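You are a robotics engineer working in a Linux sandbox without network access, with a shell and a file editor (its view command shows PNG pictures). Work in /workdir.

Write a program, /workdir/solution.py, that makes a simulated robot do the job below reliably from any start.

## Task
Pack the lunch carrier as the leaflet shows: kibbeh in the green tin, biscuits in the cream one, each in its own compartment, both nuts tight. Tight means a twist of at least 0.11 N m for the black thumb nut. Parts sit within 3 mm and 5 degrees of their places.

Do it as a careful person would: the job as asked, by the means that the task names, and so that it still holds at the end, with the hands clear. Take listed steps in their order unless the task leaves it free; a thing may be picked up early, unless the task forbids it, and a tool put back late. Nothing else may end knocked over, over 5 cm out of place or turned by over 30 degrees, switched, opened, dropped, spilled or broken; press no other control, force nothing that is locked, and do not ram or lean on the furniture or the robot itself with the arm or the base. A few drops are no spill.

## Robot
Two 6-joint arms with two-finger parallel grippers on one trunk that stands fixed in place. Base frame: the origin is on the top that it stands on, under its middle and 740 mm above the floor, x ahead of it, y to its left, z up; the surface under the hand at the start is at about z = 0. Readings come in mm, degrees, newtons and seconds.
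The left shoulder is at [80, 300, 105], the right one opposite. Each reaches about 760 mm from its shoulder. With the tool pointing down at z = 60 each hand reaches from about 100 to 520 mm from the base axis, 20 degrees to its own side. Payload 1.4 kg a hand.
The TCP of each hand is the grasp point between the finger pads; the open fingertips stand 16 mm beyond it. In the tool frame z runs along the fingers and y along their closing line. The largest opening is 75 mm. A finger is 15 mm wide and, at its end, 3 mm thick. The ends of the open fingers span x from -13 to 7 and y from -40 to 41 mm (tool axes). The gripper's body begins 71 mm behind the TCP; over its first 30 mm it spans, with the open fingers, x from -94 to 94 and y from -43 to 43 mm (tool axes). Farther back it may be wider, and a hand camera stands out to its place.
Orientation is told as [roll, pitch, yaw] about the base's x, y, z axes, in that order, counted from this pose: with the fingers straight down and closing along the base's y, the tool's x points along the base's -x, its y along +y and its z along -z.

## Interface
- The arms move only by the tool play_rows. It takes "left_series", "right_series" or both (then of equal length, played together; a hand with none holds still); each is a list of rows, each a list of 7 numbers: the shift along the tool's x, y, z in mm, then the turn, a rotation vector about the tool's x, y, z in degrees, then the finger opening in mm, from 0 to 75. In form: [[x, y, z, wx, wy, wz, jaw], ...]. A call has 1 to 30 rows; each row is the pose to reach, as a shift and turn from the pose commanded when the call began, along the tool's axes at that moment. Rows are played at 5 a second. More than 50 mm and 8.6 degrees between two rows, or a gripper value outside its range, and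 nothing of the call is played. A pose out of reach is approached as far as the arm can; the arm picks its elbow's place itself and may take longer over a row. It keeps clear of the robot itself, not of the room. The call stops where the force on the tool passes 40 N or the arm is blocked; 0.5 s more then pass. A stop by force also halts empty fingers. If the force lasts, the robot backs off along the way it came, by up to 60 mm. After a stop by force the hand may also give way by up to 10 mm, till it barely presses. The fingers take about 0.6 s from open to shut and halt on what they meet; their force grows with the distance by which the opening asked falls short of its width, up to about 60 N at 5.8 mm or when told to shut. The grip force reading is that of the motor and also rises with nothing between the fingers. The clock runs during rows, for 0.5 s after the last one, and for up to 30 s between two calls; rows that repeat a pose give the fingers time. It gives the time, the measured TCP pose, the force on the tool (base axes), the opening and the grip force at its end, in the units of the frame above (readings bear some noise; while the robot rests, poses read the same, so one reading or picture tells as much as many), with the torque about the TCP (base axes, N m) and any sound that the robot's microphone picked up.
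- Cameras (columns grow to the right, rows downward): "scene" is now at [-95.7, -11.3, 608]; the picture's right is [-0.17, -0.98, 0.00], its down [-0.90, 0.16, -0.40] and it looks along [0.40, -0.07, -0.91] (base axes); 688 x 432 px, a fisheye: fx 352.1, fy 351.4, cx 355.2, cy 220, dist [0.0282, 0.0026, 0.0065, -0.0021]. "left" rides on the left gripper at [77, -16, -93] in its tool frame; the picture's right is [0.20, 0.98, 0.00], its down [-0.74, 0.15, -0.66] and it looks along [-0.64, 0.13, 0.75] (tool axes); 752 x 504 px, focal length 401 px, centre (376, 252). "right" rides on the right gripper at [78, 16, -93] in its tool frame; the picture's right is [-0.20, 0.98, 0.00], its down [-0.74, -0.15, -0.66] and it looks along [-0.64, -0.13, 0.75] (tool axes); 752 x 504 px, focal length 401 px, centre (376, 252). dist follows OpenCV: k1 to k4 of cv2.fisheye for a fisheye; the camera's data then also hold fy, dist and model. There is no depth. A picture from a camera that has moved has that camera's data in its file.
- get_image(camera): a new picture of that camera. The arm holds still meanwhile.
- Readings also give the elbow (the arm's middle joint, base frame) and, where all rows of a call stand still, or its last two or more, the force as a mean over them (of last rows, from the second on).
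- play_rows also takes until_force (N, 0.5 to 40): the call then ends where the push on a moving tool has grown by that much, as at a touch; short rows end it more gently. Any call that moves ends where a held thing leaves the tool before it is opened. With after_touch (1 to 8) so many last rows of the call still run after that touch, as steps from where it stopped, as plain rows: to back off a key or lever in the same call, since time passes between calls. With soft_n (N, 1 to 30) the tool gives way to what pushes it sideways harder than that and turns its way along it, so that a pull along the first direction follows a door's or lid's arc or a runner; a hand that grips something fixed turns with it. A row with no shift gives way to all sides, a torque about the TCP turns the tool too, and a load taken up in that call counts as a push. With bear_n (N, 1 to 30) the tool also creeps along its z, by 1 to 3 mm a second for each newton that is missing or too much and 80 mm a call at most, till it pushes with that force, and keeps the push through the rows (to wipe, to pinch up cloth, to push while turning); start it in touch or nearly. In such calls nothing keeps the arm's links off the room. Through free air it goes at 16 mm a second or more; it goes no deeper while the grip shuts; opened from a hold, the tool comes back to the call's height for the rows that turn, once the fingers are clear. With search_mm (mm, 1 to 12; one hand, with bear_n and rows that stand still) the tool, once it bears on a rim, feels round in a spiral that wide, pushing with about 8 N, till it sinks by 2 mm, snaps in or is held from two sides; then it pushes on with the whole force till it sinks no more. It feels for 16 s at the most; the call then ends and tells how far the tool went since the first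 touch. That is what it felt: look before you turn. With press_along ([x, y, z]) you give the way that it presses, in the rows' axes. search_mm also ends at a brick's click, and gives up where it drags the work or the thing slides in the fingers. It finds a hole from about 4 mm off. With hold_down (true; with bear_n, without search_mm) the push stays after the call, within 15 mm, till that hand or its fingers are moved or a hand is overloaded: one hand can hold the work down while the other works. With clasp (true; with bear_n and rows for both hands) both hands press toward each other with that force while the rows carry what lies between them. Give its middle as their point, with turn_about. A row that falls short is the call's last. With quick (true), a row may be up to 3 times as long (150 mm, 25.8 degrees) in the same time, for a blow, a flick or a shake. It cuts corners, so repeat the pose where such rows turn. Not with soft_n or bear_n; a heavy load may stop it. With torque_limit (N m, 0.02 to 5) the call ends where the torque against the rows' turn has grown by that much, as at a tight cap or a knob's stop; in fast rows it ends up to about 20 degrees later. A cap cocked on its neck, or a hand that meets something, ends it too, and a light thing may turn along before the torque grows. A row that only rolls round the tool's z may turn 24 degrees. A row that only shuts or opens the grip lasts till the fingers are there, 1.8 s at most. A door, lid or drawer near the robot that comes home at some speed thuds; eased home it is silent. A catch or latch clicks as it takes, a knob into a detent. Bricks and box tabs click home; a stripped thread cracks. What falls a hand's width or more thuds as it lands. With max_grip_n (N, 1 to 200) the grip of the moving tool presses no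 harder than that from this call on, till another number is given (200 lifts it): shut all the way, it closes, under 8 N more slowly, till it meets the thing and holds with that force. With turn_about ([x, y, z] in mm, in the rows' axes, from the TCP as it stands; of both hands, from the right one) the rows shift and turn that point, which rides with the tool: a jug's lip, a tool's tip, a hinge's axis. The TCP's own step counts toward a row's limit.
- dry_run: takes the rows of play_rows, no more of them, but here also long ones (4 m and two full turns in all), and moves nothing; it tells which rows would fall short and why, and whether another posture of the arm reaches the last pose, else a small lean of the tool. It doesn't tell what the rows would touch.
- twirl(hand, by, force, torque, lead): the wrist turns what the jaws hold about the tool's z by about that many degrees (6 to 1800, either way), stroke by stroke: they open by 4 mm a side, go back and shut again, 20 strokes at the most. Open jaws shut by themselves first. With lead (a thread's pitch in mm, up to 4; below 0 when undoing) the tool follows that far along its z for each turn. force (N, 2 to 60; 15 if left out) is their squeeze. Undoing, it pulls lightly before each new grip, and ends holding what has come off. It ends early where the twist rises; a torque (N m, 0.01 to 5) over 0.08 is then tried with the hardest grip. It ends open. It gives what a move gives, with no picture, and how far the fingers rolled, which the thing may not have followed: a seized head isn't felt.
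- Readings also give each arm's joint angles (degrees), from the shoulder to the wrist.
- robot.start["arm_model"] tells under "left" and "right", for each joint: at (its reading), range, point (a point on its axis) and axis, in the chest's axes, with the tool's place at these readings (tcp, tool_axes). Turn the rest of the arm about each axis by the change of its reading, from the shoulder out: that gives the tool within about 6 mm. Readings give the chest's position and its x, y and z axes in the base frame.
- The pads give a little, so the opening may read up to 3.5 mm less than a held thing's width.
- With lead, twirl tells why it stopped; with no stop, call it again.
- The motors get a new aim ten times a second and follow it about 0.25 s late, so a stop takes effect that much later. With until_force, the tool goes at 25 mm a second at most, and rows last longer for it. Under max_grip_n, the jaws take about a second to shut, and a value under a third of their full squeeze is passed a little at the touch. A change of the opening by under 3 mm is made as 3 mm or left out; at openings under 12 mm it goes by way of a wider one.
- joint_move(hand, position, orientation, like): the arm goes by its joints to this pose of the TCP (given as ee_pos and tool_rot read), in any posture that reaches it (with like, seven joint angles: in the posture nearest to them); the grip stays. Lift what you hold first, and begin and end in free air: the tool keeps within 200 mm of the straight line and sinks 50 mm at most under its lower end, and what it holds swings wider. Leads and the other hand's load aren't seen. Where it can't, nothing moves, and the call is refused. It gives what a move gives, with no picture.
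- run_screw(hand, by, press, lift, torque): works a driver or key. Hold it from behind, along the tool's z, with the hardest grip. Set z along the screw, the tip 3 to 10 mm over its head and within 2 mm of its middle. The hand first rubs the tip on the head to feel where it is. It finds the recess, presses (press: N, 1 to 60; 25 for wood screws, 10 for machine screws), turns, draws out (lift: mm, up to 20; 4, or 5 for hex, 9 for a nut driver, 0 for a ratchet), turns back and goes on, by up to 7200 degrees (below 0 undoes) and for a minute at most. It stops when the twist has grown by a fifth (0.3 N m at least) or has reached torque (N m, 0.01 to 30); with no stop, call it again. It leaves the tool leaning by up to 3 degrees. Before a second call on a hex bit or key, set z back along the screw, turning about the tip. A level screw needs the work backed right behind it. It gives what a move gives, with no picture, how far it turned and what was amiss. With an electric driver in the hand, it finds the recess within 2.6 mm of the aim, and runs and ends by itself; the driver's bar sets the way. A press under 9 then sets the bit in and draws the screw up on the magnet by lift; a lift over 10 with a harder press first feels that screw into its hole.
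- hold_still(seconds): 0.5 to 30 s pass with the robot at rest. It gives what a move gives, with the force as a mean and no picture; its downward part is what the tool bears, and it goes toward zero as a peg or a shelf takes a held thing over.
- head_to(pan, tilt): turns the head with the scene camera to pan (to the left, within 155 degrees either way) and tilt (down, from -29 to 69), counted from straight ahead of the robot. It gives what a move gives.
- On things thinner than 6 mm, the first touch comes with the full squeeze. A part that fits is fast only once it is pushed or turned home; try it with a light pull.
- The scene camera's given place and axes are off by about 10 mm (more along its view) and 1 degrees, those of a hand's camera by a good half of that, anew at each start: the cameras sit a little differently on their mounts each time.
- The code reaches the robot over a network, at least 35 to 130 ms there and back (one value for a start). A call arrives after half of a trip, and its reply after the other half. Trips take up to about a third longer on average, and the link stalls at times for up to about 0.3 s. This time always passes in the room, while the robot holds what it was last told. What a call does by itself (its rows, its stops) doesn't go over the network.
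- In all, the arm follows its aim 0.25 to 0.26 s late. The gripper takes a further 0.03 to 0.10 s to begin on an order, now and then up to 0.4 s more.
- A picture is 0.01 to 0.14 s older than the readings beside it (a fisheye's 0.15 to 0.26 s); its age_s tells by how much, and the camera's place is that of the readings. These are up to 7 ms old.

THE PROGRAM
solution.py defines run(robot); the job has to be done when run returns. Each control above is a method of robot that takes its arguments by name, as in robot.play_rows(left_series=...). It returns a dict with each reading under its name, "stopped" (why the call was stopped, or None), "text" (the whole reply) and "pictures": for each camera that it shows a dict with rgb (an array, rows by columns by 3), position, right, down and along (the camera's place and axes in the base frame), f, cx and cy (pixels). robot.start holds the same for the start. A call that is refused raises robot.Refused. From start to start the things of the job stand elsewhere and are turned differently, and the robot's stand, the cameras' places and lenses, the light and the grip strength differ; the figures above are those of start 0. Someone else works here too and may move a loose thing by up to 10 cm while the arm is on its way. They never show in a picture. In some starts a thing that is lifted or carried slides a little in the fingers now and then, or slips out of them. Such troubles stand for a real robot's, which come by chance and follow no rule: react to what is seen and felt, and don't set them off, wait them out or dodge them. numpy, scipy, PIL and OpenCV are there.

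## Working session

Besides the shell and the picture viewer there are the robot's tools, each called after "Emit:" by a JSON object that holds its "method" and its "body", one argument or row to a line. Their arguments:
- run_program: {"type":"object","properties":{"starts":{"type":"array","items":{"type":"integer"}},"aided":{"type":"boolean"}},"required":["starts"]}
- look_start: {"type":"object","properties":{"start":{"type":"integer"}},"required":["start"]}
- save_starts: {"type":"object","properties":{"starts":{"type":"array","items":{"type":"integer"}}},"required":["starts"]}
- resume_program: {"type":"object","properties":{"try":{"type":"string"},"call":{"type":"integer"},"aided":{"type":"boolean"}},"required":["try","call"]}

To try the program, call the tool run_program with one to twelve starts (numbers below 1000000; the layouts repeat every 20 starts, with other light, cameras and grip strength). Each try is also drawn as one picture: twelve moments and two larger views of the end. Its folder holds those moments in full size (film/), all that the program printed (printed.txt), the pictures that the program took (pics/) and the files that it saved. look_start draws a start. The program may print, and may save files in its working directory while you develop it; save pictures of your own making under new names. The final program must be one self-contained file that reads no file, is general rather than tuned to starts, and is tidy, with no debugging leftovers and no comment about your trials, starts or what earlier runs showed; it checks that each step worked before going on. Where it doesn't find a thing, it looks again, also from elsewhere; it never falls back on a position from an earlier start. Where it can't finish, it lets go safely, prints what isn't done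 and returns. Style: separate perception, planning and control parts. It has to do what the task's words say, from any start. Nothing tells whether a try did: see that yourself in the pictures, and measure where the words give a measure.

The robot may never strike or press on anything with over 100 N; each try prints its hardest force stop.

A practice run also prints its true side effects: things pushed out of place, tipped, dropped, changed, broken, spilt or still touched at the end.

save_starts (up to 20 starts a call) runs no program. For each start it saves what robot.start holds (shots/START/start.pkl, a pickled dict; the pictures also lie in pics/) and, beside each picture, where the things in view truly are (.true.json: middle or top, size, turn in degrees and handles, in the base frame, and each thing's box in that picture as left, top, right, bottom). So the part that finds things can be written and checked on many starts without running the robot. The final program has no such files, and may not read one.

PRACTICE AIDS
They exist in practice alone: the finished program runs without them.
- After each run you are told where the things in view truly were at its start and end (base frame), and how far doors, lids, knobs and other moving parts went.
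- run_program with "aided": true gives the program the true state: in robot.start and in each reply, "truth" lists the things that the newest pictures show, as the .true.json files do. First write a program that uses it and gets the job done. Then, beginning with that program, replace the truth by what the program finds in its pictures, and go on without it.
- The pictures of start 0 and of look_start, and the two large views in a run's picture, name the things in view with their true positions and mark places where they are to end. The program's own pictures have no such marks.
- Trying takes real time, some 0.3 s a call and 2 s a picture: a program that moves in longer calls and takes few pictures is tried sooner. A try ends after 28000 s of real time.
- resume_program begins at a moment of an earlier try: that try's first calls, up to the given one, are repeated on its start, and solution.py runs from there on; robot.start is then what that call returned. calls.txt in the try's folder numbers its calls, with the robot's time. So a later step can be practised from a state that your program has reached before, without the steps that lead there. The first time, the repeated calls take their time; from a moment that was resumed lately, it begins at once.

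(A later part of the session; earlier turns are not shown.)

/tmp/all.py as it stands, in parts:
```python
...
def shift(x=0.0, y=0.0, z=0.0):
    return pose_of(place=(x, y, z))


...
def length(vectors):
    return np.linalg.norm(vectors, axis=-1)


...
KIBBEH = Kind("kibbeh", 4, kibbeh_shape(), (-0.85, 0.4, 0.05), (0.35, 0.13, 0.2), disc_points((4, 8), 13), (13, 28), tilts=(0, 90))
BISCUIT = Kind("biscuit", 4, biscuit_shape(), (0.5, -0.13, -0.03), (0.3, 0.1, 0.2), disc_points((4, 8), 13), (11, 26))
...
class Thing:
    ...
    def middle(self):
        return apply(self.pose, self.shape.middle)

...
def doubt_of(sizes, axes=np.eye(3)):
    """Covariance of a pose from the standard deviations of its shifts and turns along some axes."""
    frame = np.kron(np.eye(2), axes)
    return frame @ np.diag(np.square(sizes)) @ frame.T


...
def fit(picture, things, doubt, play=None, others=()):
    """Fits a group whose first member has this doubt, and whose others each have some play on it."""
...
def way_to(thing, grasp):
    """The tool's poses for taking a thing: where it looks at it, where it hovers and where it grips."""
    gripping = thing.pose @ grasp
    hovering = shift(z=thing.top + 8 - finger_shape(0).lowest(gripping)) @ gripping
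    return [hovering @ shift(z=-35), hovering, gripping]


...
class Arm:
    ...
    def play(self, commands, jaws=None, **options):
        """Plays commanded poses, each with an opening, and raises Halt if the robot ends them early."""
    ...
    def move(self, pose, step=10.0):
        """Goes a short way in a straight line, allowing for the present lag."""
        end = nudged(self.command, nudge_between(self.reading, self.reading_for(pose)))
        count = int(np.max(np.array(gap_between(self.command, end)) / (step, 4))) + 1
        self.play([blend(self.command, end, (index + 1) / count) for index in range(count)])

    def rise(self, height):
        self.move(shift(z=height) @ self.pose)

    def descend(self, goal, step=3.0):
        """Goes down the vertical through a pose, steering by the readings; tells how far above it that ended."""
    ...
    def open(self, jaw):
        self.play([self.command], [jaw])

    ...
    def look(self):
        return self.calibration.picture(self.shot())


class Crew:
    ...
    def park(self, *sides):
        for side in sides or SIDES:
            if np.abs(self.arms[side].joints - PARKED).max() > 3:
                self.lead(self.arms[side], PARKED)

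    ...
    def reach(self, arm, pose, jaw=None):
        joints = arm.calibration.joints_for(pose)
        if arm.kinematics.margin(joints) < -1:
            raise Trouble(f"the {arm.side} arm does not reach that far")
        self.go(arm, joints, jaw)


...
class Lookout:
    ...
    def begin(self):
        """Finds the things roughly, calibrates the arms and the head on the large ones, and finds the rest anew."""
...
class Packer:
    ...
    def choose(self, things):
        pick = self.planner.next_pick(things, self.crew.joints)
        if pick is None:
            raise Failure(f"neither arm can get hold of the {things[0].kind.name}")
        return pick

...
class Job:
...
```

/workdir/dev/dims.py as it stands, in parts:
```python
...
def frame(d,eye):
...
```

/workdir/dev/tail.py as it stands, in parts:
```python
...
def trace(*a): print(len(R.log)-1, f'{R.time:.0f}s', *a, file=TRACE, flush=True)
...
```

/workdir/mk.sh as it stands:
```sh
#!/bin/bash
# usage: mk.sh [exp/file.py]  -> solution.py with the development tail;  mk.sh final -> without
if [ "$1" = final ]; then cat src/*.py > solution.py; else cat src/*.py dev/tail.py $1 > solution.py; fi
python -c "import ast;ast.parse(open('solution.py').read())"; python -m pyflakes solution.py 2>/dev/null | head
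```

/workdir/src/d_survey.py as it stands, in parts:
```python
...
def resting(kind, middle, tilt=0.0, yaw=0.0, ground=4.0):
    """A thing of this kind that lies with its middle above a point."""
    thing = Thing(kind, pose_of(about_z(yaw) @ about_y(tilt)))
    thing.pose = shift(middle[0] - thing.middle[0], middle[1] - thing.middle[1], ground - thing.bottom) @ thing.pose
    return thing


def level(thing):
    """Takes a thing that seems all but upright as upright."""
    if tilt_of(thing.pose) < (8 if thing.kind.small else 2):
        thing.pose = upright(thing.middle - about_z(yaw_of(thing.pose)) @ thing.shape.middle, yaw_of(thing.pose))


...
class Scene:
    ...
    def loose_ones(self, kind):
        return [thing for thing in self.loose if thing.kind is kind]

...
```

Emit:
{"method": "run_program", "body": {
  "starts": [0,2,6,8,13,14],
  "aided": true
}}

```text
start 0: the program ran to its end; ended at 368 s after 276 calls; force stops 0; side effects: maamoul broken; kibbeh broken; kibbeh broken; picture: runs/030_start0/film.png
truly, at the start (base frame, mm): lunch carrier frame middle [216.0, 31.0, 56.0], turned -1.0 degrees; enamel tin middle [256.0, 302.0, 28.0], turned 120.0 degrees; enamel tin middle [426.0, 300.0, 28.0], turned -90.0 degrees; kibbeh ball middle [154.0, -101.0, 13.0], turned -18.0 degrees; maamoul biscuit middle [237.0, -173.0, 21.0], turned -90.0 degrees; kibbeh ball middle [307.0, -108.0, 21.0], turned -90.0 degrees; maamoul biscuit middle [307.0, -173.0, 21.0], turned -90.0 degrees; kibbeh ball middle [400.0, 0.0, 13.0], turned 87.0 degrees; maamoul biscuit middle [401.0, -169.0, 21.0], turned -36.0 degrees; kibbeh ball middle [472.0, 25.0, 13.0], turned -31.0 degrees; maamoul biscuit middle [419.0, 132.0, 13.0], turned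 -26.0 degrees; carrier lid middle [425.0, -293.0, 22.0], turned -90.0 degrees; carrying handle middle [315.0, -283.0, 35.0], turned -90.0 degrees; black thumb nut middle [252.0, -255.0, 18.0], turned 6.0 degrees; black thumb nut middle [205.0, -327.0, 18.0], turned -176.0 degrees; tin board middle [350.0, 300.0, 4.0], turned -90.0 degrees
truly, at the end (base frame, mm): lunch carrier frame middle [216.0, 31.0, 56.0], turned -1.0 degrees; enamel tin middle [256.0, 302.0, 28.0], turned 120.0 degrees; enamel tin middle [426.0, 300.0, 28.0], turned -90.0 degrees; kibbeh ball middle [155.0, -100.0, 13.0], turned -19.0 degrees; maamoul biscuit middle [7600.0, -5750.0, -60727.0], turned -90.0 degrees; kibbeh ball middle [307.0, -108.0, 21.0], turned -90.0 degrees; maamoul biscuit middle [307.0, -173.0, 21.0], turned -90.0 degrees; kibbeh ball middle [401.0, 0.0, 13.0], turned 88.0 degrees; maamoul biscuit middle [401.0, -169.0, 21.0], turned -36.0 degrees; kibbeh ball middle [473.0, 25.0, 13.0], turned -31.0 degrees; maamoul biscuit middle [421.0, 132.0, 13.0], turned -26.0 degrees; carrier lid middle [425.0, -293.0, 22.0], turned -90.0 degrees; carrying handle middle [315.0, -283.0, 35.0], turned -90.0 degrees; black thumb nut middle [252.0, -255.0, 18.0], turned 6.0 degrees; black thumb nut middle [205.0, -327.0, 18.0], turned -176.0 degrees; yellow t-shirt middle [310.0, 567.0, 36.0], its own corners (two of the hem, then the upper outer ends) [[241.0, 573.0, 1.0], [304.0, 562.0, 1.0], [367.0, 506.0, 12.0], [251.0, 623.0, 4.0]], the middle of its top edge [396.0, 564.0, 2.0], 17% lying open
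A k r [ 312. -110.] 32.1/0.1 ~32.1/0.1 32.1/0.1 ~32.1/0.0 32.1/0.1 ~32.1/0.1 up 32.1/0.1
A k r [156. -99.] 30.9/7.9! ~30.9/7.7 31.1/7.3! ~31.1/6.9 31.8/4.6 ~31.8/3.8 up 31.8/4.6
A k r [404.  -2.] 30.7/7.7! ~30.7/7.1 30.7/7.9 ~30.7/7.3 30.7/7.6 ~30.7/7.4 up 30.7/7.6
A k l [475.  30.] 31.1/0.1! ~31.1/0.0 31.1/0.0 ~31.1/0.0 31.1/0.1 ~31.1/0.0 up 31.1/0.0
A b l [425. 134.] 32.3/8.1 ~32.3/7.6 32.3/5.8 ~32.3/5.9 32.3/5.6 ~32.3/5.8 up 32.3/6.1
A b r [ 240. -172.] 31.9/0.3! ~31.9/0.1 31.9/0.0 ~31.9/0.0 31.9/0.1 ~31.9/0.0 up 31.9/0.1

start 2: the program ran to its end; ended at 402 s after 325 calls; force stops 0; side effects: kibbeh broken; picture: runs/030_start2/film.png
truly, at the start (base frame, mm): lunch carrier frame middle [326.0, 207.0, 56.0], turned -47.0 degrees; enamel tin middle [292.0, 542.0, 28.0], turned 175.0 degrees; enamel tin middle [494.0, 513.0, 28.0], turned -180.0 degrees; kibbeh ball middle [124.0, 69.0, 13.0], turned -16.0 degrees; maamoul biscuit middle [237.0, -23.0, 21.0], turned -90.0 degrees; kibbeh ball middle [307.0, 42.0, 21.0], turned -90.0 degrees; maamoul biscuit middle [307.0, -23.0, 21.0], turned -90.0 degrees; kibbeh ball middle [377.0, 42.0, 21.0], turned -90.0 degrees; maamoul biscuit middle [377.0, -23.0, 21.0], turned -90.0 degrees; kibbeh ball middle [460.0, -13.0, 21.0], turned -162.0 degrees; maamoul biscuit middle [471.0, 160.0, 13.0], turned 73.0 degrees; carrier lid middle [465.0, -181.0, 22.0], turned 87.0 degrees; carrying handle middle [315.0, -133.0, 35.0], turned -90.0 degrees; black thumb nut middle [222.0, -116.0, 18.0], turned -22.0 degrees; black thumb nut middle [102.0, -26.0, 10.0], turned 108.0 degrees; napkin middle [335.0, -338.0, 17.0], its own corners [[328.0, -306.0, 1.0], [415.0, -334.0, 1.0], [340.0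, -263.0, 27.0], [216.0, -285.0, 2.0]], 25% lying open
truly, at the end (base frame, mm): lunch carrier frame middle [326.0, 207.0, 56.0], turned -47.0 degrees; enamel tin middle [292.0, 542.0, 28.0], turned 175.0 degrees; enamel tin middle [494.0, 513.0, 28.0], turned -180.0 degrees; kibbeh ball middle [124.0, 69.0, 13.0], turned -16.0 degrees; maamoul biscuit middle [237.0, -23.0, 21.0], turned -90.0 degrees; kibbeh ball middle [305.0, 42.0, 21.0], turned -89.0 degrees; maamoul biscuit middle [306.0, -24.0, 21.0], turned -89.0 degrees; kibbeh ball middle [378.0, 44.0, 21.0], turned -90.0 degrees; maamoul biscuit middle [376.0, -23.0, 21.0], turned -90.0 degrees; kibbeh ball middle [460.0, -12.0, 21.0], turned -164.0 degrees; maamoul biscuit middle [471.0, 161.0, 13.0], turned 74.0 degrees; carrier lid middle [465.0, -181.0, 22.0], turned 87.0 degrees; carrying handle middle [315.0, -133.0, 35.0], turned -90.0 degrees; black thumb nut middle [222.0, -116.0, 18.0], turned -22.0 degrees; black thumb nut middle [102.0, -26.0, 10.0], turned 108.0 degrees; napkin middle [335.0, -338.0, 17.0], its own corners [[328.0, -306.0, 1.0], [415.0, -334.0, 1.0], [340.0, -263.0, 27.0], [216.0, -285.0, 2.0]], 25% lying open
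B k l [125.  69.] 31.8/4.3 ~31.8/3.9 31.7/5.1 ~31.7/5.1 31.7/5.4 ~31.7/5.5 up 31.7/5.1
B k l [307.  41.] 31.5/5.7 ~31.5/5.5 31.5/5.7 ~31.5/5.7 31.5/5.1 ~31.5/5.8 up 31.5/5.8
B k l [379.  43.] 31.5/5.2 ~31.5/5.3 31.0/7.5! ~31.0/7.5 31.8/4.2 ~31.8/4.6 up 31.8/4.9
B k l [462. -11.] 31.4/3.5 ~31.4/3.1 30.7/0.1! ~30.7/0.0 30.7/0.1 ~30.7/0.1 up 30.7/0.0
B b l [378. -24.] 32.2/7.6 ~32.2/8.0 32.2/5.9 ~32.2/6.6 32.2/5.8 ~32.2/6.3 up 32.2/5.5
B b l [307. -25.] 32.2/5.9 ~32.2/5.7 32.2/6.3 ~32.2/6.5 32.2/5.7 ~32.2/5.9 up 32.2/5.8
B b l [472. 160.] 32.2/7.0 ~32.2/7.2 32.2/6.4 ~32.2/6.1 32.2/5.4 ~32.2/5.6 up 32.2/6.0

start 6: the program ran to its end; ended at 429 s after 334 calls; force stops 0; side effects: maamoul broken; picture: runs/030_start6/film.png
truly, at the start (base frame, mm): lunch carrier frame middle [293.0, 190.0, 56.0], turned -83.0 degrees; enamel tin middle [267.0, 448.0, 28.0], turned -92.0 degrees; enamel tin middle [427.0, 429.0, 28.0], turned 90.0 degrees; kibbeh ball middle [163.0, 70.0, 13.0], turned 123.0 degrees; maamoul biscuit middle [207.0, -9.0, 21.0], turned 141.0 degrees; kibbeh ball middle [307.0, 42.0, 21.0], turned -90.0 degrees; maamoul biscuit middle [307.0, -23.0, 21.0], turned -90.0 degrees; kibbeh ball middle [402.0, 115.0, 13.0], turned -13.0 degrees; maamoul biscuit middle [374.0, 26.0, 21.0], turned -143.0 degrees; kibbeh ball middle [447.0, 42.0, 21.0], turned -90.0 degrees; maamoul biscuit middle [447.0, -23.0, 21.0], turned -90.0 degrees; carrier lid middle [443.0, -170.0, 22.0], turned -6.0 degrees; carrying handle middle [315.0, -133.0, 35.0], turned -90.0 degrees; black thumb nut middle [224.0, -115.0, 18.0], turned 163.0 degrees; black thumb nut middle [153.0, -72.0, 10.0], turned 73.0 degrees; napkin middle [335.0, -338.0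, 17.0], its own corners [[328.0, -306.0, 1.0], [415.0, -334.0, 1.0], [340.0, -263.0, 27.0], [216.0, -285.0, 2.0]], 25% lying open
truly, at the end (base frame, mm): lunch carrier frame middle [293.0, 190.0, 56.0], turned -83.0 degrees; enamel tin middle [267.0, 448.0, 28.0], turned -92.0 degrees; enamel tin middle [427.0, 429.0, 28.0], turned 90.0 degrees; kibbeh ball middle [163.0, 69.0, 13.0], turned 120.0 degrees; maamoul biscuit middle [207.0, -9.0, 21.0], turned 141.0 degrees; kibbeh ball middle [308.0, 42.0, 21.0], turned -90.0 degrees; maamoul biscuit middle [313.0, -22.0, 21.0], turned -89.0 degrees; kibbeh ball middle [401.0, 115.0, 13.0], turned -14.0 degrees; maamoul biscuit middle [7600.0, -9600.0, -60727.0], turned -143.0 degrees; kibbeh ball middle [446.0, 44.0, 21.0], turned -90.0 degrees; maamoul biscuit middle [443.0, -20.0, 21.0], turned -100.0 degrees; carrier lid middle [443.0, -170.0, 22.0], turned -6.0 degrees; carrying handle middle [315.0, -133.0, 35.0], turned -90.0 degrees; black thumb nut middle [224.0, -115.0, 18.0], turned 163.0 degrees; black thumb nut middle [153.0, -72.0, 10.0], turned 73.0 degrees; tin board middle [343.0, 446.0, 4.0], turned -92.0 degrees
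C k l [163.  67.] 31.0/5.5 ~31.0/5.2 31.0/4.9 ~31.0/5.5 31.0/5.0 ~31.0/5.1 up 31.0/5.5
C k l [401. 114.] 31.0/4.8 ~31.0/5.0 31.0/4.9 ~31.0/5.0 31.0/5.6 ~31.0/5.4 up 31.0/4.7
C k l [309.  41.] 31.7/4.3 ~31.7/4.0 32.0/4.4 ~32.0/3.7 31.3/5.7 ~31.3/6.0 up 31.3/6.6
C k l [446.  43.] 31.3/4.2 ~31.3/3.9 31.0/4.3 ~31.0/4.6 31.0/4.7 ~31.0/4.3 up 31.0/4.3
C b l [378.  27.] 28.8/0.0! ~28.8/0.1 29.5/0.0 ~29.5/0.1 29.5/0.0 ~29.5/0.0 up 29.5/0.0
C b l [210. -12.] 33.1/2.8 ~33.1/2.6 32.8/5.7 ~32.8/6.0 32.8/6.1 ~32.8/6.3 up 32.8/6.6
C b l [314. -28.] 32.0/2.7 ~32.0/2.2 31.7/3.8 ~31.7/3.7 31.7/3.9 ~31.7/4.4 up 31.3/4.2
C b l [450. -29.] 29.9/5.0 ~29.9/5.2 28.4/0.8 ~28.4/0.3 28.1/1.1 ~28.1/0.3 up 28.1/0.1

start 8: the program ran to its end; ended at 304 s after 211 calls; force stops 0; side effects: none; picture: runs/030_start8/film.png
truly, at the start (base frame, mm): lunch carrier frame middle [302.0, 115.0, 56.0], turned -83.0 degrees; enamel tin middle [257.0, 351.0, 28.0], turned -86.0 degrees; enamel tin middle [409.0, 361.0, 28.0], turned -86.0 degrees; kibbeh ball middle [81.0, -55.0, 13.0], turned -23.0 degrees; maamoul biscuit middle [254.0, -116.0, 21.0], turned -114.0 degrees; kibbeh ball middle [307.0, -54.0, 21.0], turned -91.0 degrees; maamoul biscuit middle [306.0, -119.0, 21.0], turned -91.0 degrees; kibbeh ball middle [412.0, 182.0, 13.0], turned -110.0 degrees; maamoul biscuit middle [376.0, -119.0, 21.0], turned -91.0 degrees; kibbeh ball middle [462.0, 120.0, 13.0], turned 150.0 degrees; maamoul biscuit middle [459.0, -86.0, 21.0], turned -86.0 degrees; carrier lid middle [406.0, -217.0, 22.0], turned 176.0 degrees; carrying handle middle [313.0, -229.0, 35.0], turned -91.0 degrees; black thumb nut middle [249.0, -209.0, 18.0], turned -2.0 degrees; black thumb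 nut middle [153.0, -203.0, 10.0], turned -117.0 degrees; tin board middle [333.0, 356.0, 4.0], turned -86.0 degrees
truly, at the end (base frame, mm): lunch carrier frame middle [302.0, 115.0, 56.0], turned -83.0 degrees; enamel tin middle [257.0, 351.0, 28.0], turned -86.0 degrees; enamel tin middle [409.0, 361.0, 28.0], turned -86.0 degrees; kibbeh ball middle [81.0, -55.0, 13.0], turned -22.0 degrees; maamoul biscuit middle [254.0, -116.0, 21.0], turned -114.0 degrees; kibbeh ball middle [307.0, -52.0, 21.0], turned -90.0 degrees; maamoul biscuit middle [306.0, -119.0, 21.0], turned -91.0 degrees; kibbeh ball middle [412.0, 181.0, 13.0], turned -110.0 degrees; maamoul biscuit middle [376.0, -119.0, 21.0], turned -91.0 degrees; kibbeh ball middle [463.0, 120.0, 13.0], turned 151.0 degrees; maamoul biscuit middle [459.0, -86.0, 21.0], turned -86.0 degrees; carrier lid middle [406.0, -217.0, 22.0], turned 176.0 degrees; carrying handle middle [313.0, -229.0, 35.0], turned -91.0 degrees; black thumb nut middle [249.0, -209.0, 18.0], turned -2.0 degrees; black thumb nut middle [153.0, -203.0, 10.0], turned -117.0 degrees; napkin middle [335.0, -438.0, 17.0], its own corners [[328.0, -406.0, 1.0], [415.0, -434.0, 1.0], [340.0, -363.0, 27.0], [216.0, -385.0, 2.0]], 25% lying open
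D k l [415. 184.] 31.4/7.1 ~31.4/7.9 31.5/6.1 ~31.5/6.3 31.2/7.9 ~31.2/7.9 up 31.2/8.5
D k l [311. -52.] 31.0/4.8 ~31.0/5.0 31.0/5.8 ~31.0/5.6 31.0/5.3 ~31.0/5.5 up 31.0/5.6
D k l [466. 123.] 31.5/7.0 ~31.5/7.0 31.7/6.1 ~31.7/6.4 31.4/8.5 ~31.4/8.2 up 31.4/7.6
D k l [ 84. -58.] 31.4/6.0 ~31.4/6.3 31.4/6.1 ~31.4/6.0 31.4/5.9 ~31.4/5.6 up 31.4/6.0

start 13: the program ran to its end; ended at 409 s after 322 calls; force stops 0; side effects: kibbeh broken; kibbeh broken; picture: runs/030_start13/film.png
truly, at the start (base frame, mm): lunch carrier frame middle [311.0, -58.0, 56.0], turned -84.0 degrees; enamel tin middle [246.0, 229.0, 28.0], turned 85.0 degrees; enamel tin middle [416.0, 184.0, 28.0], turned -91.0 degrees; kibbeh ball middle [136.0, -163.0, 13.0], turned 63.0 degrees; maamoul biscuit middle [260.0, -364.0, 21.0], turned -48.0 degrees; kibbeh ball middle [307.0, -208.0, 21.0], turned -90.0 degrees; maamoul biscuit middle [307.0, -273.0, 21.0], turned -90.0 degrees; kibbeh ball middle [377.0, -208.0, 21.0], turned -90.0 degrees; maamoul biscuit middle [377.0, -273.0, 21.0], turned -90.0 degrees; kibbeh ball middle [428.0, -23.0, 13.0], turned 104.0 degrees; maamoul biscuit middle [449.0, -107.0, 13.0], turned -85.0 degrees; carrier lid middle [481.0, -385.0, 22.0], turned -150.0 degrees; carrying handle middle [315.0, -383.0, 35.0], turned -90.0 degrees; black thumb nut middle [209.0, -337.0, 18.0], turned -88.0 degrees; black thumb nut middle [122.0, -436.0, 10.0], turned 116.0 degrees; pastry board middle [345.0, -328.0, 4.0], turned -90.0 degrees
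truly, at the end (base frame, mm): lunch carrier frame middle [311.0, -58.0, 56.0], turned -84.0 degrees; enamel tin middle [246.0, 229.0, 28.0], turned 85.0 degrees; enamel tin middle [416.0, 184.0, 28.0], turned -91.0 degrees; kibbeh ball middle [136.0, -163.0, 13.0], turned 63.0 degrees; maamoul biscuit middle [260.0, -364.0, 21.0], turned -48.0 degrees; kibbeh ball middle [307.0, -208.0, 21.0], turned -90.0 degrees; maamoul biscuit middle [306.0, -273.0, 21.0], turned -90.0 degrees; kibbeh ball middle [377.0, -209.0, 21.0], turned -90.0 degrees; maamoul biscuit middle [377.0, -273.0, 21.0], turned -90.0 degrees; kibbeh ball middle [430.0, -22.0, 13.0], turned 104.0 degrees; maamoul biscuit middle [447.0, -106.0, 13.0], turned -86.0 degrees; carrier lid middle [481.0, -385.0, 22.0], turned -150.0 degrees; carrying handle middle [315.0, -383.0, 35.0], turned -90.0 degrees; black thumb nut middle [209.0, -337.0, 18.0], turned -88.0 degrees; yellow t-shirt middle [310.0, 467.0, 36.0], its own corners (two of the hem, then the upper outer ends) [[241.0, 473.0, 1.0], [304.0, 462.0, 1.0], [367.0, 406.0, 12.0], [251.0, 523.0, 4.0]], the middle of its top edge [396.0, 464.0, 2.0], 17% lying open; pastry board middle [345.0, -328.0, 4.0], turned -90.0 degrees
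E k r [ 309. -207.] 31.4/6.0 ~31.4/6.1 30.7/10.0 ~30.7/0.0 31.7/0.0 ~31.7/0.2 up 31.7/0.3
E k r [ 379. -211.] 32.3/2.8 ~32.3/3.0 32.6/1.8 ~32.6/1.6 32.3/2.8 ~32.3/3.0 up 32.3/2.8
E k r [ 137. -161.] 31.4/5.4 ~31.4/6.1 30.4/45.1 ~30.7/0.1 29.8/0.1 ~29.8/0.1 up 29.8/0.0
E k r [433. -22.] 32.3/3.1 ~32.3/2.9 31.4/5.8 ~31.4/5.4 32.3/3.2 ~32.3/2.7 up 32.3/2.9
E b r [ 450. -106.] 31.7/5.9 ~31.7/6.0 32.3/2.7 ~32.3/3.0 31.7/5.8 ~31.7/6.4 up 31.7/5.5
E b r [ 380. -276.] 33.3/2.8 ~33.3/2.8 33.0/4.4 ~33.0/4.1 33.0/4.7 ~33.0/4.5 up 33.0/4.6
E b r [ 307. -275.] 33.0/5.4 ~33.0/4.8 33.0/4.9 ~33.0/5.1 33.3/5.3 ~33.3/4.9 up 33.3/5.4

start 14: the program ran to its end; ended at 452 s after 326 calls; force stops 0; side effects: none; picture: runs/030_start14/film.png
truly, at the start (base frame, mm): lunch carrier frame middle [286.0, 66.0, 56.0], turned 5.0 degrees; enamel tin middle [250.0, 400.0, 28.0], turned -123.0 degrees; enamel tin middle [426.0, 350.0, 28.0], turned -90.0 degrees; kibbeh ball middle [211.0, -48.0, 21.0], turned -122.0 degrees; maamoul biscuit middle [237.0, -123.0, 21.0], turned -90.0 degrees; kibbeh ball middle [307.0, -58.0, 21.0], turned -90.0 degrees; maamoul biscuit middle [307.0, -123.0, 21.0], turned -90.0 degrees; kibbeh ball middle [377.0, -58.0, 21.0], turned -90.0 degrees; maamoul biscuit middle [377.0, -123.0, 21.0], turned -90.0 degrees; kibbeh ball middle [449.0, 165.0, 13.0], turned -132.0 degrees; maamoul biscuit middle [457.0, 53.0, 13.0], turned 69.0 degrees; carrier lid middle [479.0, -278.0, 22.0], turned -91.0 degrees; carrying handle middle [315.0, -233.0, 35.0], turned -90.0 degrees; black thumb nut middle [229.0, -229.0, 18.0], turned -10.0 degrees; black thumb nut middle [145.0, -132.0, 10.0], turned 102.0 degrees; tin board middle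 [350.0, 350.0, 4.0], turned -90.0 degrees
truly, at the end (base frame, mm): lunch carrier frame middle [286.0, 66.0, 56.0], turned 5.0 degrees; enamel tin middle [250.0, 400.0, 28.0], turned -123.0 degrees; enamel tin middle [426.0, 350.0, 28.0], turned -90.0 degrees; kibbeh ball middle [210.0, -48.0, 21.0], turned -121.0 degrees; maamoul biscuit middle [237.0, -123.0, 21.0], turned -90.0 degrees; kibbeh ball middle [307.0, -58.0, 21.0], turned -87.0 degrees; maamoul biscuit middle [306.0, -124.0, 21.0], turned -90.0 degrees; kibbeh ball middle [377.0, -58.0, 21.0], turned -90.0 degrees; maamoul biscuit middle [377.0, -124.0, 21.0], turned -91.0 degrees; kibbeh ball middle [448.0, 167.0, 13.0], turned -131.0 degrees; maamoul biscuit middle [457.0, 53.0, 13.0], turned 69.0 degrees; carrier lid middle [479.0, -278.0, 22.0], turned -91.0 degrees; carrying handle middle [315.0, -233.0, 35.0], turned -90.0 degrees; black thumb nut middle [229.0, -229.0, 18.0], turned -10.0 degrees; black thumb nut middle [145.0, -132.0, 10.0], turned 102.0 degrees; napkin middle [335.0, -438.0, 17.0], its own corners [[328.0, -406.0, 1.0], [415.0, -434.0, 1.0], [340.0, -363.0, 27.0], [216.0, -385.0, 2.0]], 25% lying open
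F k l [449. 169.] 31.3/6.1 ~31.3/6.2 31.7/5.1 ~31.7/5.8 31.7/5.2 ~31.7/5.1 up 31.7/5.3
F k l [311. -59.] 32.0/2.9 ~32.0/3.4 31.0/5.9 ~31.0/5.4 30.6/7.0 ~30.6/7.0 up 30.6/7.1
F k r [379. -59.] 31.0/4.6 ~31.0/4.7 30.6/6.5 ~30.6/6.9 30.6/5.7 ~30.6/5.3 up 30.6/5.7
F k r [212. -47.] 31.0/5.0 ~31.0/5.3 30.6/6.8 ~30.6/6.9 30.6/7.1 ~30.6/8.0 up 30.6/7.5
F b r [ 381. -125.] 32.0/5.7 ~32.0/6.2 32.0/5.6 ~32.0/5.9 32.0/5.5 ~32.0/5.7 up 32.0/5.6
F b l [459.  55.] 32.4/4.7 ~32.4/4.3 32.8/5.7 ~32.8/5.7 32.8/5.1 ~32.8/5.1 up 32.8/5.5
F b l [ 310. -125.] 32.4/3.6 ~32.4/3.2 32.0/6.5 ~32.0/6.6 31.7/9.6 ~31.7/9.1 up 31.7/8.9
```

```bash
cd /workdir
cat > exp/g2.py <<'E'

def experiment(R):
    job = Job(R); job.lookout.begin(); crew, scene, packer = job.crew, job.scene, job.packer
    FR = {3:(216,31),3.5:(326,207),4:(293,190),4.5:(302,115),5:(311,-58),6:(286,66)}
    c = scene.carrier.frame.middle[:2]; g = min(FR, key=lambda k: length(np.array(FR[k])-c)); rng = np.random.default_rng(1)
    def close(arm, jaw, **kw):
        try: arm.play([arm.command], [jaw], **kw)
        except Halt as h: return True
    for kind, name in ((BISCUIT, 'biscuit'), (KIBBEH, 'kibbeh')):
        truth = [x for x in R.start['truth']['things' ] if name in x['name']] if isinstance(R.start['truth'], dict) else [x for x in R.start['truth'] if name in x['name']]
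        for x in truth:
            if not any(length(t.middle-x['centre']) < 20 for t in scene.loose_ones(kind)):
                t = resting(kind, x['centre'], 0, 0, x['foot_top_z'][0]); t.doubt = doubt_of([3,3,3,2,2,2]); scene.loose.append(t)
        todo = [t for t in scene.loose_ones(kind) if any(length(t.middle-x['centre']) < 20 for x in truth)]
        while todo:
            out = []
            try:
                pick = packer.choose(todo); thing = pick.thing; todo.remove(thing); arm = crew.arms[pick.side]
                crew.reach(arm, way_to(thing, pick.grasp)[1], 46); pic = arm.look(); fit(pic, [thing], doubt_of([3,3,3,1,1,1])); level(thing)
                _, hov, grip = way_to(thing, pick.grasp); arm.descend(grip); base = arm.command
                for rep in range(14 if kind is BISCUIT else 9):
                    bad = close(arm, 0, max_grip_n=g); out.append((arm.gap, arm.squeeze))
                    if bad or arm.gap < 28: print('BROKE', rep, out[-3:]); break
                    if rep == 0:
                        arm.move(hov); arm.move(shift(z=6)@grip); arm.descend(shift(z=1)@grip); out.append((arm.gap, arm.squeeze))
                    close(arm, rng.uniform(42, 48)); arm.play([base @ shift(y=(-1)**rep*1.5)])
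                close(arm, 46); arm.move(hov); o = np.array(out); trace(g, name, out)
                print(g, name[0], arm.side[0], len(o), 'gap', o[0,0], o[:,0].min(), o[-1,0], 'F', o[0,1], np.percentile(o[:,1], [0,50,100]))
            except Trouble as t:
                print('trouble', str(t)[:60], out[-2:]); arm.open(46); arm.rise(30)
    crew.park()
E
./mk.sh exp/g2.py
```

```text
(no output)
```

Emit:
{"method": "run_program", "body": {
  "starts": [0,2,6,8,13,14],
  "aided": true
}}

```text
start 0: the program ran to its end; ended at 467 s after 380 calls; force stops 1, the hardest at 82 N; side effects: maamoul broken; maamoul broken; maamoul broken; picture: runs/031_start0/film.png
truly, at the start (base frame, mm): lunch carrier frame middle [216.0, 31.0, 56.0], turned -1.0 degrees; enamel tin middle [256.0, 302.0, 28.0], turned 120.0 degrees; enamel tin middle [426.0, 300.0, 28.0], turned -90.0 degrees; kibbeh ball middle [154.0, -101.0, 13.0], turned -18.0 degrees; maamoul biscuit middle [237.0, -173.0, 21.0], turned -90.0 degrees; kibbeh ball middle [307.0, -108.0, 21.0], turned -90.0 degrees; maamoul biscuit middle [307.0, -173.0, 21.0], turned -90.0 degrees; kibbeh ball middle [400.0, 0.0, 13.0], turned 87.0 degrees; maamoul biscuit middle [401.0, -169.0, 21.0], turned -36.0 degrees; kibbeh ball middle [472.0, 25.0, 13.0], turned -31.0 degrees; maamoul biscuit middle [419.0, 132.0, 13.0], turned -26.0 degrees; carrier lid middle [425.0, -293.0, 22.0], turned -90.0 degrees; carrying handle middle [315.0, -283.0, 35.0], turned -90.0 degrees; black thumb nut middle [252.0, -255.0, 18.0], turned 6.0 degrees; black thumb nut middle [205.0, -327.0, 18.0], turned -176.0 degrees; tin board middle [350.0, 300.0, 4.0], turned -90.0 degrees
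truly, at the end (base frame, mm): lunch carrier frame middle [216.0, 31.0, 56.0], turned -1.0 degrees; enamel tin middle [256.0, 302.0, 28.0], turned 120.0 degrees; enamel tin middle [426.0, 300.0, 28.0], turned -90.0 degrees; kibbeh ball middle [155.0, -101.0, 13.0], turned -14.0 degrees; maamoul biscuit middle [7600.0, -5750.0, -60727.0], turned -90.0 degrees; kibbeh ball middle [307.0, -107.0, 21.0], turned -90.0 degrees; maamoul biscuit middle [306.0, -172.0, 21.0], turned -89.0 degrees; kibbeh ball middle [400.0, 3.0, 13.0], turned 90.0 degrees; maamoul biscuit middle [7600.0, -9750.0, -60727.0], turned -36.0 degrees; kibbeh ball middle [474.0, 25.0, 13.0], turned -30.0 degrees; maamoul biscuit middle [7600.0, -11750.0, -60727.0], turned -24.0 degrees; carrier lid middle [425.0, -293.0, 22.0], turned -90.0 degrees; carrying handle middle [315.0, -283.0, 35.0], turned -90.0 degrees; black thumb nut middle [252.0, -255.0, 18.0], turned 6.0 degrees; black thumb nut middle [205.0, -327.0, 18.0], turned -176.0 degrees; napkin middle [335.0, -488.0, 17.0], its own corners [[328.0, -456.0, 1.0], [415.0, -484.0, 1.0], [340.0, -413.0, 27.0], [216.0, -435.0, 2.0]], 25% lying open
BROKE 0 [(26.5, 2.8)]
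3 b r 1 gap 26.5 26.5 26.5 F 2.8 [2.8 2.8 2.8]
trouble stopped in row 2 (right hand): the held thing left the tool; [(32.8, 23.4)]
BROKE 5 [(30.4, 2.8), (29.5, 6.8), (21.0, 0.1)]
3 b l 7 gap 30.0 21.0 21.0 F 1.7 [0.1 2.8 6.9]
3 b r 15 gap 33.2 33.0 33.2 F 4.0 [1.7 5.5 6.8]
3 k r 10 gap 31.4 30.7 30.7 F 5.7 [ 2.1  5.5 11.7]
3 k r 10 gap 31.4 30.2 30.7 F 3.8 [ 2.6  4.2 14.3]
3 k r 10 gap 31.4 30.2 31.6 F 4.2 [ 1.9  5.5 13.6]
3 k r 10 gap 31.5 31.4 31.5 F 5.2 [5.1 5.8 6.4]

start 2: the program ran to its end; ended at 551 s after 444 calls; force stops 0; side effects: maamoul broken; picture: runs/031_start2/film.png
truly, at the start (base frame, mm): lunch carrier frame middle [326.0, 207.0, 56.0], turned -47.0 degrees; enamel tin middle [292.0, 542.0, 28.0], turned 175.0 degrees; enamel tin middle [494.0, 513.0, 28.0], turned -180.0 degrees; kibbeh ball middle [124.0, 69.0, 13.0], turned -16.0 degrees; maamoul biscuit middle [237.0, -23.0, 21.0], turned -90.0 degrees; kibbeh ball middle [307.0, 42.0, 21.0], turned -90.0 degrees; maamoul biscuit middle [307.0, -23.0, 21.0], turned -90.0 degrees; kibbeh ball middle [377.0, 42.0, 21.0], turned -90.0 degrees; maamoul biscuit middle [377.0, -23.0, 21.0], turned -90.0 degrees; kibbeh ball middle [460.0, -13.0, 21.0], turned -162.0 degrees; maamoul biscuit middle [471.0, 160.0, 13.0], turned 73.0 degrees; carrier lid middle [465.0, -181.0, 22.0], turned 87.0 degrees; carrying handle middle [315.0, -133.0, 35.0], turned -90.0 degrees; black thumb nut middle [222.0, -116.0, 18.0], turned -22.0 degrees; black thumb nut middle [102.0, -26.0, 10.0], turned 108.0 degrees; napkin middle [335.0, -338.0, 17.0], its own corners [[328.0, -306.0, 1.0], [415.0, -334.0, 1.0], [340.0, -263.0, 27.0], [216.0, -285.0, 2.0]], 25% lying open
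truly, at the end (base frame, mm): lunch carrier frame middle [326.0, 207.0, 56.0], turned -47.0 degrees; enamel tin middle [292.0, 542.0, 28.0], turned 175.0 degrees; enamel tin middle [494.0, 513.0, 28.0], turned -180.0 degrees; kibbeh ball middle [123.0, 69.0, 13.0], turned -15.0 degrees; maamoul biscuit middle [238.0, -24.0, 21.0], turned -91.0 degrees; kibbeh ball middle [306.0, 41.0, 21.0], turned -91.0 degrees; maamoul biscuit middle [308.0, -24.0, 21.0], turned -91.0 degrees; kibbeh ball middle [377.0, 40.0, 21.0], turned -92.0 degrees; maamoul biscuit middle [7600.0, -9600.0, -60727.0], turned -91.0 degrees; kibbeh ball middle [461.0, -15.0, 21.0], turned -166.0 degrees; maamoul biscuit middle [471.0, 158.0, 13.0], turned 69.0 degrees; carrier lid middle [465.0, -181.0, 22.0], turned 87.0 degrees; carrying handle middle [315.0, -133.0, 35.0], turned -90.0 degrees; black thumb nut middle [222.0, -116.0, 18.0], turned -22.0 degrees; black thumb nut middle [102.0, -26.0, 10.0], turned 108.0 degrees; napkin middle [335.0, -338.0, 17.0], its own corners [[328.0, -306.0, 1.0], [415.0, -334.0, 1.0], [340.0, -263.0, 27.0], [216.0, -285.0, 2.0]], 25% lying open
3.5 b l 15 gap 32.2 31.8 32.2 F 6.6 [ 2.6  6.7 21.2]
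3.5 b l 15 gap 32.2 31.7 32.2 F 6.8 [ 5.6  6.8 20.8]
BROKE 1 [(32.2, 6.0), (32.2, 6.3), (17.3, 3.3)]
3.5 b l 3 gap 32.2 17.3 17.3 F 6.0 [3.3 6.  6.3]
3.5 b l 15 gap 32.6 32.3 32.3 F 6.9 [3.1 6.1 7.1]
3.5 k l 10 gap 30.6 29.8 29.8 F 6.5 [ 1.8  6.6 21. ]
3.5 k l 10 gap 31.8 31.4 32.2 F 4.5 [2.8 4.2 6.4]
3.5 k l 10 gap 31.4 30.2 30.2 F 6.1 [ 2.4  6.1 11.7]
3.5 k l 10 gap 31.7 30.4 31.7 F 2.5 [2.4 5.1 7.8]

start 6: the program ran to its end; ended at 562 s after 444 calls; force stops 0; side effects: maamoul broken; picture: runs/031_start6/film.png
truly, at the start (base frame, mm): lunch carrier frame middle [293.0, 190.0, 56.0], turned -83.0 degrees; enamel tin middle [267.0, 448.0, 28.0], turned -92.0 degrees; enamel tin middle [427.0, 429.0, 28.0], turned 90.0 degrees; kibbeh ball middle [163.0, 70.0, 13.0], turned 123.0 degrees; maamoul biscuit middle [207.0, -9.0, 21.0], turned 141.0 degrees; kibbeh ball middle [307.0, 42.0, 21.0], turned -90.0 degrees; maamoul biscuit middle [307.0, -23.0, 21.0], turned -90.0 degrees; kibbeh ball middle [402.0, 115.0, 13.0], turned -13.0 degrees; maamoul biscuit middle [374.0, 26.0, 21.0], turned -143.0 degrees; kibbeh ball middle [447.0, 42.0, 21.0], turned -90.0 degrees; maamoul biscuit middle [447.0, -23.0, 21.0], turned -90.0 degrees; carrier lid middle [443.0, -170.0, 22.0], turned -6.0 degrees; carrying handle middle [315.0, -133.0, 35.0], turned -90.0 degrees; black thumb nut middle [224.0, -115.0, 18.0], turned 163.0 degrees; black thumb nut middle [153.0, -72.0, 10.0], turned 73.0 degrees; napkin middle [335.0, -338.0, 17.0], its own corners [[328.0, -306.0, 1.0], [415.0, -334.0, 1.0], [340.0, -263.0, 27.0], [216.0, -285.0, 2.0]], 25% lying open
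truly, at the end (base frame, mm): lunch carrier frame middle [293.0, 190.0, 56.0], turned -83.0 degrees; enamel tin middle [267.0, 448.0, 28.0], turned -92.0 degrees; enamel tin middle [427.0, 429.0, 28.0], turned 90.0 degrees; kibbeh ball middle [162.0, 69.0, 13.0], turned 128.0 degrees; maamoul biscuit middle [208.0, -12.0, 21.0], turned 134.0 degrees; kibbeh ball middle [308.0, 40.0, 21.0], turned -91.0 degrees; maamoul biscuit middle [308.0, -25.0, 21.0], turned -89.0 degrees; kibbeh ball middle [403.0, 116.0, 13.0], turned -16.0 degrees; maamoul biscuit middle [7600.0, -9600.0, -60727.0], turned -144.0 degrees; kibbeh ball middle [449.0, 43.0, 21.0], turned -91.0 degrees; maamoul biscuit middle [448.0, -22.0, 21.0], turned -89.0 degrees; carrier lid middle [443.0, -170.0, 22.0], turned -6.0 degrees; carrying handle middle [315.0, -133.0, 35.0], turned -90.0 degrees; black thumb nut middle [224.0, -115.0, 18.0], turned 163.0 degrees; black thumb nut middle [153.0, -72.0, 10.0], turned 73.0 degrees; tin board middle [343.0, 446.0, 4.0], turned -92.0 degrees
4 b l 15 gap 32.8 32.0 32.0 F 5.7 [4.7 5.6 6.7]
BROKE 2 [(32.0, 4.6), (32.0, 4.8), (18.7, 6.3)]
4 b l 4 gap 32.0 18.7 18.7 F 4.1 [4.1 4.7 6.3]
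4 b l 15 gap 32.8 31.7 32.0 F 6.0 [ 3.5  5.7 19. ]
4 b l 15 gap 32.0 31.3 33.1 F 5.4 [3.1 5.9 7. ]
4 k l 10 gap 31.0 30.2 31.3 F 4.3 [2.9 5.5 7.5]
4 k l 10 gap 32.0 30.6 31.7 F 2.8 [ 2.4  3.8 11.7]
4 k l 10 gap 31.3 30.6 30.6 F 3.7 [2.1 4.  7.3]
4 k l 10 gap 31.3 30.6 31.0 F 3.3 [3.  5.7 6.7]

start 8: the program ran to its end; ended at 459 s after 363 calls; force stops 0; side effects: maamoul broken; maamoul broken; maamoul broken; picture: runs/031_start8/film.png
truly, at the start (base frame, mm): lunch carrier frame middle [302.0, 115.0, 56.0], turned -83.0 degrees; enamel tin middle [257.0, 351.0, 28.0], turned -86.0 degrees; enamel tin middle [409.0, 361.0, 28.0], turned -86.0 degrees; kibbeh ball middle [81.0, -55.0, 13.0], turned -23.0 degrees; maamoul biscuit middle [254.0, -116.0, 21.0], turned -114.0 degrees; kibbeh ball middle [307.0, -54.0, 21.0], turned -91.0 degrees; maamoul biscuit middle [306.0, -119.0, 21.0], turned -91.0 degrees; kibbeh ball middle [412.0, 182.0, 13.0], turned -110.0 degrees; maamoul biscuit middle [376.0, -119.0, 21.0], turned -91.0 degrees; kibbeh ball middle [462.0, 120.0, 13.0], turned 150.0 degrees; maamoul biscuit middle [459.0, -86.0, 21.0], turned -86.0 degrees; carrier lid middle [406.0, -217.0, 22.0], turned 176.0 degrees; carrying handle middle [313.0, -229.0, 35.0], turned -91.0 degrees; black thumb nut middle [249.0, -209.0, 18.0], turned -2.0 degrees; black thumb nut middle [153.0, -203.0, 10.0], turned -117.0 degrees; tin board middle [333.0, 356.0, 4.0], turned -86.0 degrees
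truly, at the end (base frame, mm): lunch carrier frame middle [302.0, 115.0, 56.0], turned -83.0 degrees; enamel tin middle [257.0, 351.0, 28.0], turned -86.0 degrees; enamel tin middle [409.0, 361.0, 28.0], turned -86.0 degrees; kibbeh ball middle [81.0, -54.0, 13.0], turned -15.0 degrees; maamoul biscuit middle [7600.0, -5700.0, -60727.0], turned -113.0 degrees; kibbeh ball middle [310.0, -56.0, 21.0], turned -90.0 degrees; maamoul biscuit middle [309.0, -120.0, 21.0], turned -90.0 degrees; kibbeh ball middle [413.0, 179.0, 13.0], turned -118.0 degrees; maamoul biscuit middle [7600.0, -9700.0, -60727.0], turned -91.0 degrees; kibbeh ball middle [462.0, 119.0, 13.0], turned 150.0 degrees; maamoul biscuit middle [7600.0, -11700.0, -60727.0], turned -87.0 degrees; carrier lid middle [406.0, -217.0, 22.0], turned 176.0 degrees; carrying handle middle [313.0, -229.0, 35.0], turned -91.0 degrees; black thumb nut middle [249.0, -209.0, 18.0], turned -2.0 degrees; black thumb nut middle [153.0, -203.0, 10.0], turned -117.0 degrees; napkin middle [335.0, -438.0, 17.0], its own corners [[328.0, -406.0, 1.0], [415.0, -434.0, 1.0], [340.0, -363.0, 27.0], [216.0, -385.0, 2.0]], 25% lying open
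BROKE 0 [(0.0, 0.3)]
4.5 b l 1 gap 0.0 0.0 0.0 F 0.3 [0.3 0.3 0.3]
BROKE 0 [(27.0, 2.5)]
4.5 b l 1 gap 27.0 27.0 27.0 F 2.5 [2.5 2.5 2.5]
4.5 b l 15 gap 32.2 32.2 32.2 F 7.2 [5.2 6.9 7.6]
BROKE 1 [(31.0, 7.2), (30.9, 7.2), (0.0, 32.5)]
4.5 b r 3 gap 31.0 0.0 0.0 F 7.2 [ 7.2  7.2 32.5]
4.5 k l 10 gap 31.8 31.0 31.0 F 4.8 [2.6 4.8 7.9]
4.5 k l 10 gap 30.7 30.6 31.4 F 9.0 [4.  8.2 9. ]
4.5 k l 10 gap 30.7 30.6 30.7 F 7.1 [3.1 7.4 8.3]
4.5 k l 10 gap 30.7 30.6 31.5 F 14.0 [ 3.4  6.5 14. ]

start 13: the program ran to its end; ended at 612 s after 488 calls; force stops 0; side effects: none; picture: runs/031_start13/film.png
truly, at the start (base frame, mm): lunch carrier frame middle [311.0, -58.0, 56.0], turned -84.0 degrees; enamel tin middle [246.0, 229.0, 28.0], turned 85.0 degrees; enamel tin middle [416.0, 184.0, 28.0], turned -91.0 degrees; kibbeh ball middle [136.0, -163.0, 13.0], turned 63.0 degrees; maamoul biscuit middle [260.0, -364.0, 21.0], turned -48.0 degrees; kibbeh ball middle [307.0, -208.0, 21.0], turned -90.0 degrees; maamoul biscuit middle [307.0, -273.0, 21.0], turned -90.0 degrees; kibbeh ball middle [377.0, -208.0, 21.0], turned -90.0 degrees; maamoul biscuit middle [377.0, -273.0, 21.0], turned -90.0 degrees; kibbeh ball middle [428.0, -23.0, 13.0], turned 104.0 degrees; maamoul biscuit middle [449.0, -107.0, 13.0], turned -85.0 degrees; carrier lid middle [481.0, -385.0, 22.0], turned -150.0 degrees; carrying handle middle [315.0, -383.0, 35.0], turned -90.0 degrees; black thumb nut middle [209.0, -337.0, 18.0], turned -88.0 degrees; black thumb nut middle [122.0, -436.0, 10.0], turned 116.0 degrees; pastry board middle [345.0, -328.0, 4.0], turned -90.0 degrees
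truly, at the end (base frame, mm): lunch carrier frame middle [311.0, -58.0, 56.0], turned -84.0 degrees; enamel tin middle [246.0, 229.0, 28.0], turned 85.0 degrees; enamel tin middle [416.0, 184.0, 28.0], turned -91.0 degrees; kibbeh ball middle [136.0, -165.0, 13.0], turned 60.0 degrees; maamoul biscuit middle [262.0, -363.0, 21.0], turned -46.0 degrees; kibbeh ball middle [308.0, -208.0, 21.0], turned -90.0 degrees; maamoul biscuit middle [307.0, -273.0, 21.0], turned -90.0 degrees; kibbeh ball middle [378.0, -210.0, 21.0], turned -91.0 degrees; maamoul biscuit middle [377.0, -271.0, 21.0], turned -90.0 degrees; kibbeh ball middle [431.0, -20.0, 13.0], turned 103.0 degrees; maamoul biscuit middle [449.0, -102.0, 13.0], turned -86.0 degrees; carrier lid middle [481.0, -385.0, 22.0], turned -150.0 degrees; carrying handle middle [315.0, -383.0, 35.0], turned -90.0 degrees; black thumb nut middle [209.0, -337.0, 18.0], turned -88.0 degrees; yellow t-shirt middle [310.0, 467.0, 36.0], its own corners (two of the hem, then the upper outer ends) [[241.0, 473.0, 1.0], [304.0, 462.0, 1.0], [367.0, 406.0, 12.0], [251.0, 523.0, 4.0]], the middle of its top edge [396.0, 464.0, 2.0], 17% lying open; pastry board middle [345.0, -328.0, 4.0], turned -90.0 degrees
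5 b r 15 gap 33.0 33.0 33.0 F 5.8 [ 4.5  5.1 20.4]
5 b r 15 gap 32.3 32.0 32.0 F 7.4 [5.4 6.2 8.9]
5 b r 15 gap 33.0 33.0 33.0 F 5.5 [4.8 5.1 5.5]
5 b r 15 gap 30.4 30.1 30.7 F 7.1 [2.8 6.2 7.9]
5 k r 10 gap 30.7 30.4 30.4 F 5.8 [ 3.5  6.2 15.8]
5 k r 10 gap 31.4 30.7 30.7 F 3.8 [3.5 4.8 5.6]
5 k r 10 gap 31.0 30.4 31.0 F 6.2 [ 3.5  6.1 14.2]
5 k r 10 gap 32.0 31.4 31.4 F 3.8 [3.1 4.9 6.5]

start 14: the program ran to its end; ended at 640 s after 472 calls; force stops 0; side effects: none; picture: runs/031_start14/film.png
truly, at the start (base frame, mm): lunch carrier frame middle [286.0, 66.0, 56.0], turned 5.0 degrees; enamel tin middle [250.0, 400.0, 28.0], turned -123.0 degrees; enamel tin middle [426.0, 350.0, 28.0], turned -90.0 degrees; kibbeh ball middle [211.0, -48.0, 21.0], turned -122.0 degrees; maamoul biscuit middle [237.0, -123.0, 21.0], turned -90.0 degrees; kibbeh ball middle [307.0, -58.0, 21.0], turned -90.0 degrees; maamoul biscuit middle [307.0, -123.0, 21.0], turned -90.0 degrees; kibbeh ball middle [377.0, -58.0, 21.0], turned -90.0 degrees; maamoul biscuit middle [377.0, -123.0, 21.0], turned -90.0 degrees; kibbeh ball middle [449.0, 165.0, 13.0], turned -132.0 degrees; maamoul biscuit middle [457.0, 53.0, 13.0], turned 69.0 degrees; carrier lid middle [479.0, -278.0, 22.0], turned -91.0 degrees; carrying handle middle [315.0, -233.0, 35.0], turned -90.0 degrees; black thumb nut middle [229.0, -229.0, 18.0], turned -10.0 degrees; black thumb nut middle [145.0, -132.0, 10.0], turned 102.0 degrees; tin board middle [350.0, 350.0, 4.0], turned -90.0 degrees
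truly, at the end (base frame, mm): lunch carrier frame middle [286.0, 66.0, 56.0], turned 5.0 degrees; enamel tin middle [250.0, 400.0, 28.0], turned -123.0 degrees; enamel tin middle [426.0, 350.0, 28.0], turned -90.0 degrees; kibbeh ball middle [256.0, -78.0, 21.0], turned -131.0 degrees; maamoul biscuit middle [237.0, -123.0, 21.0], turned -90.0 degrees; kibbeh ball middle [308.0, -58.0, 21.0], turned -90.0 degrees; maamoul biscuit middle [306.0, -122.0, 21.0], turned -90.0 degrees; kibbeh ball middle [378.0, -59.0, 21.0], turned -90.0 degrees; maamoul biscuit middle [377.0, -123.0, 21.0], turned -87.0 degrees; kibbeh ball middle [448.0, 164.0, 13.0], turned -129.0 degrees; maamoul biscuit middle [448.0, 46.0, 13.0], turned 62.0 degrees; carrier lid middle [479.0, -278.0, 22.0], turned -91.0 degrees; carrying handle middle [315.0, -233.0, 35.0], turned -90.0 degrees; black thumb nut middle [229.0, -229.0, 18.0], turned -10.0 degrees; black thumb nut middle [145.0, -132.0, 10.0], turned 102.0 degrees; napkin middle [335.0, -438.0, 17.0], its own corners [[328.0, -406.0, 1.0], [415.0, -434.0, 1.0], [340.0, -363.0, 27.0], [216.0, -385.0, 2.0]], 25% lying open
6 b l 15 gap 32.0 32.0 32.0 F 6.4 [4.7 6.4 9.2]
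6 b l 15 gap 30.6 30.6 31.0 F 6.4 [3.7 5.8 9.3]
6 b r 15 gap 33.1 33.1 33.1 F 5.2 [ 4.9  5.4 10.2]
6 b r 15 gap 32.0 32.0 32.0 F 6.2 [3.7 6.8 9.8]
6 k r 10 gap 31.0 30.2 31.3 F 5.8 [3.9 6.5 8.2]
BROKE 1 [(39.2, 4.2), (0.0, 23.1), (0.0, 2.6)]
6 k r 3 gap 39.2 0.0 0.0 F 4.2 [ 2.6  4.2 23.1]
6 k l 10 gap 31.0 31.0 31.3 F 7.1 [5.5 6.2 7.6]
6 k r 10 gap 31.0 29.9 30.6 F 4.6 [ 4.6  6.2 16. ]
```

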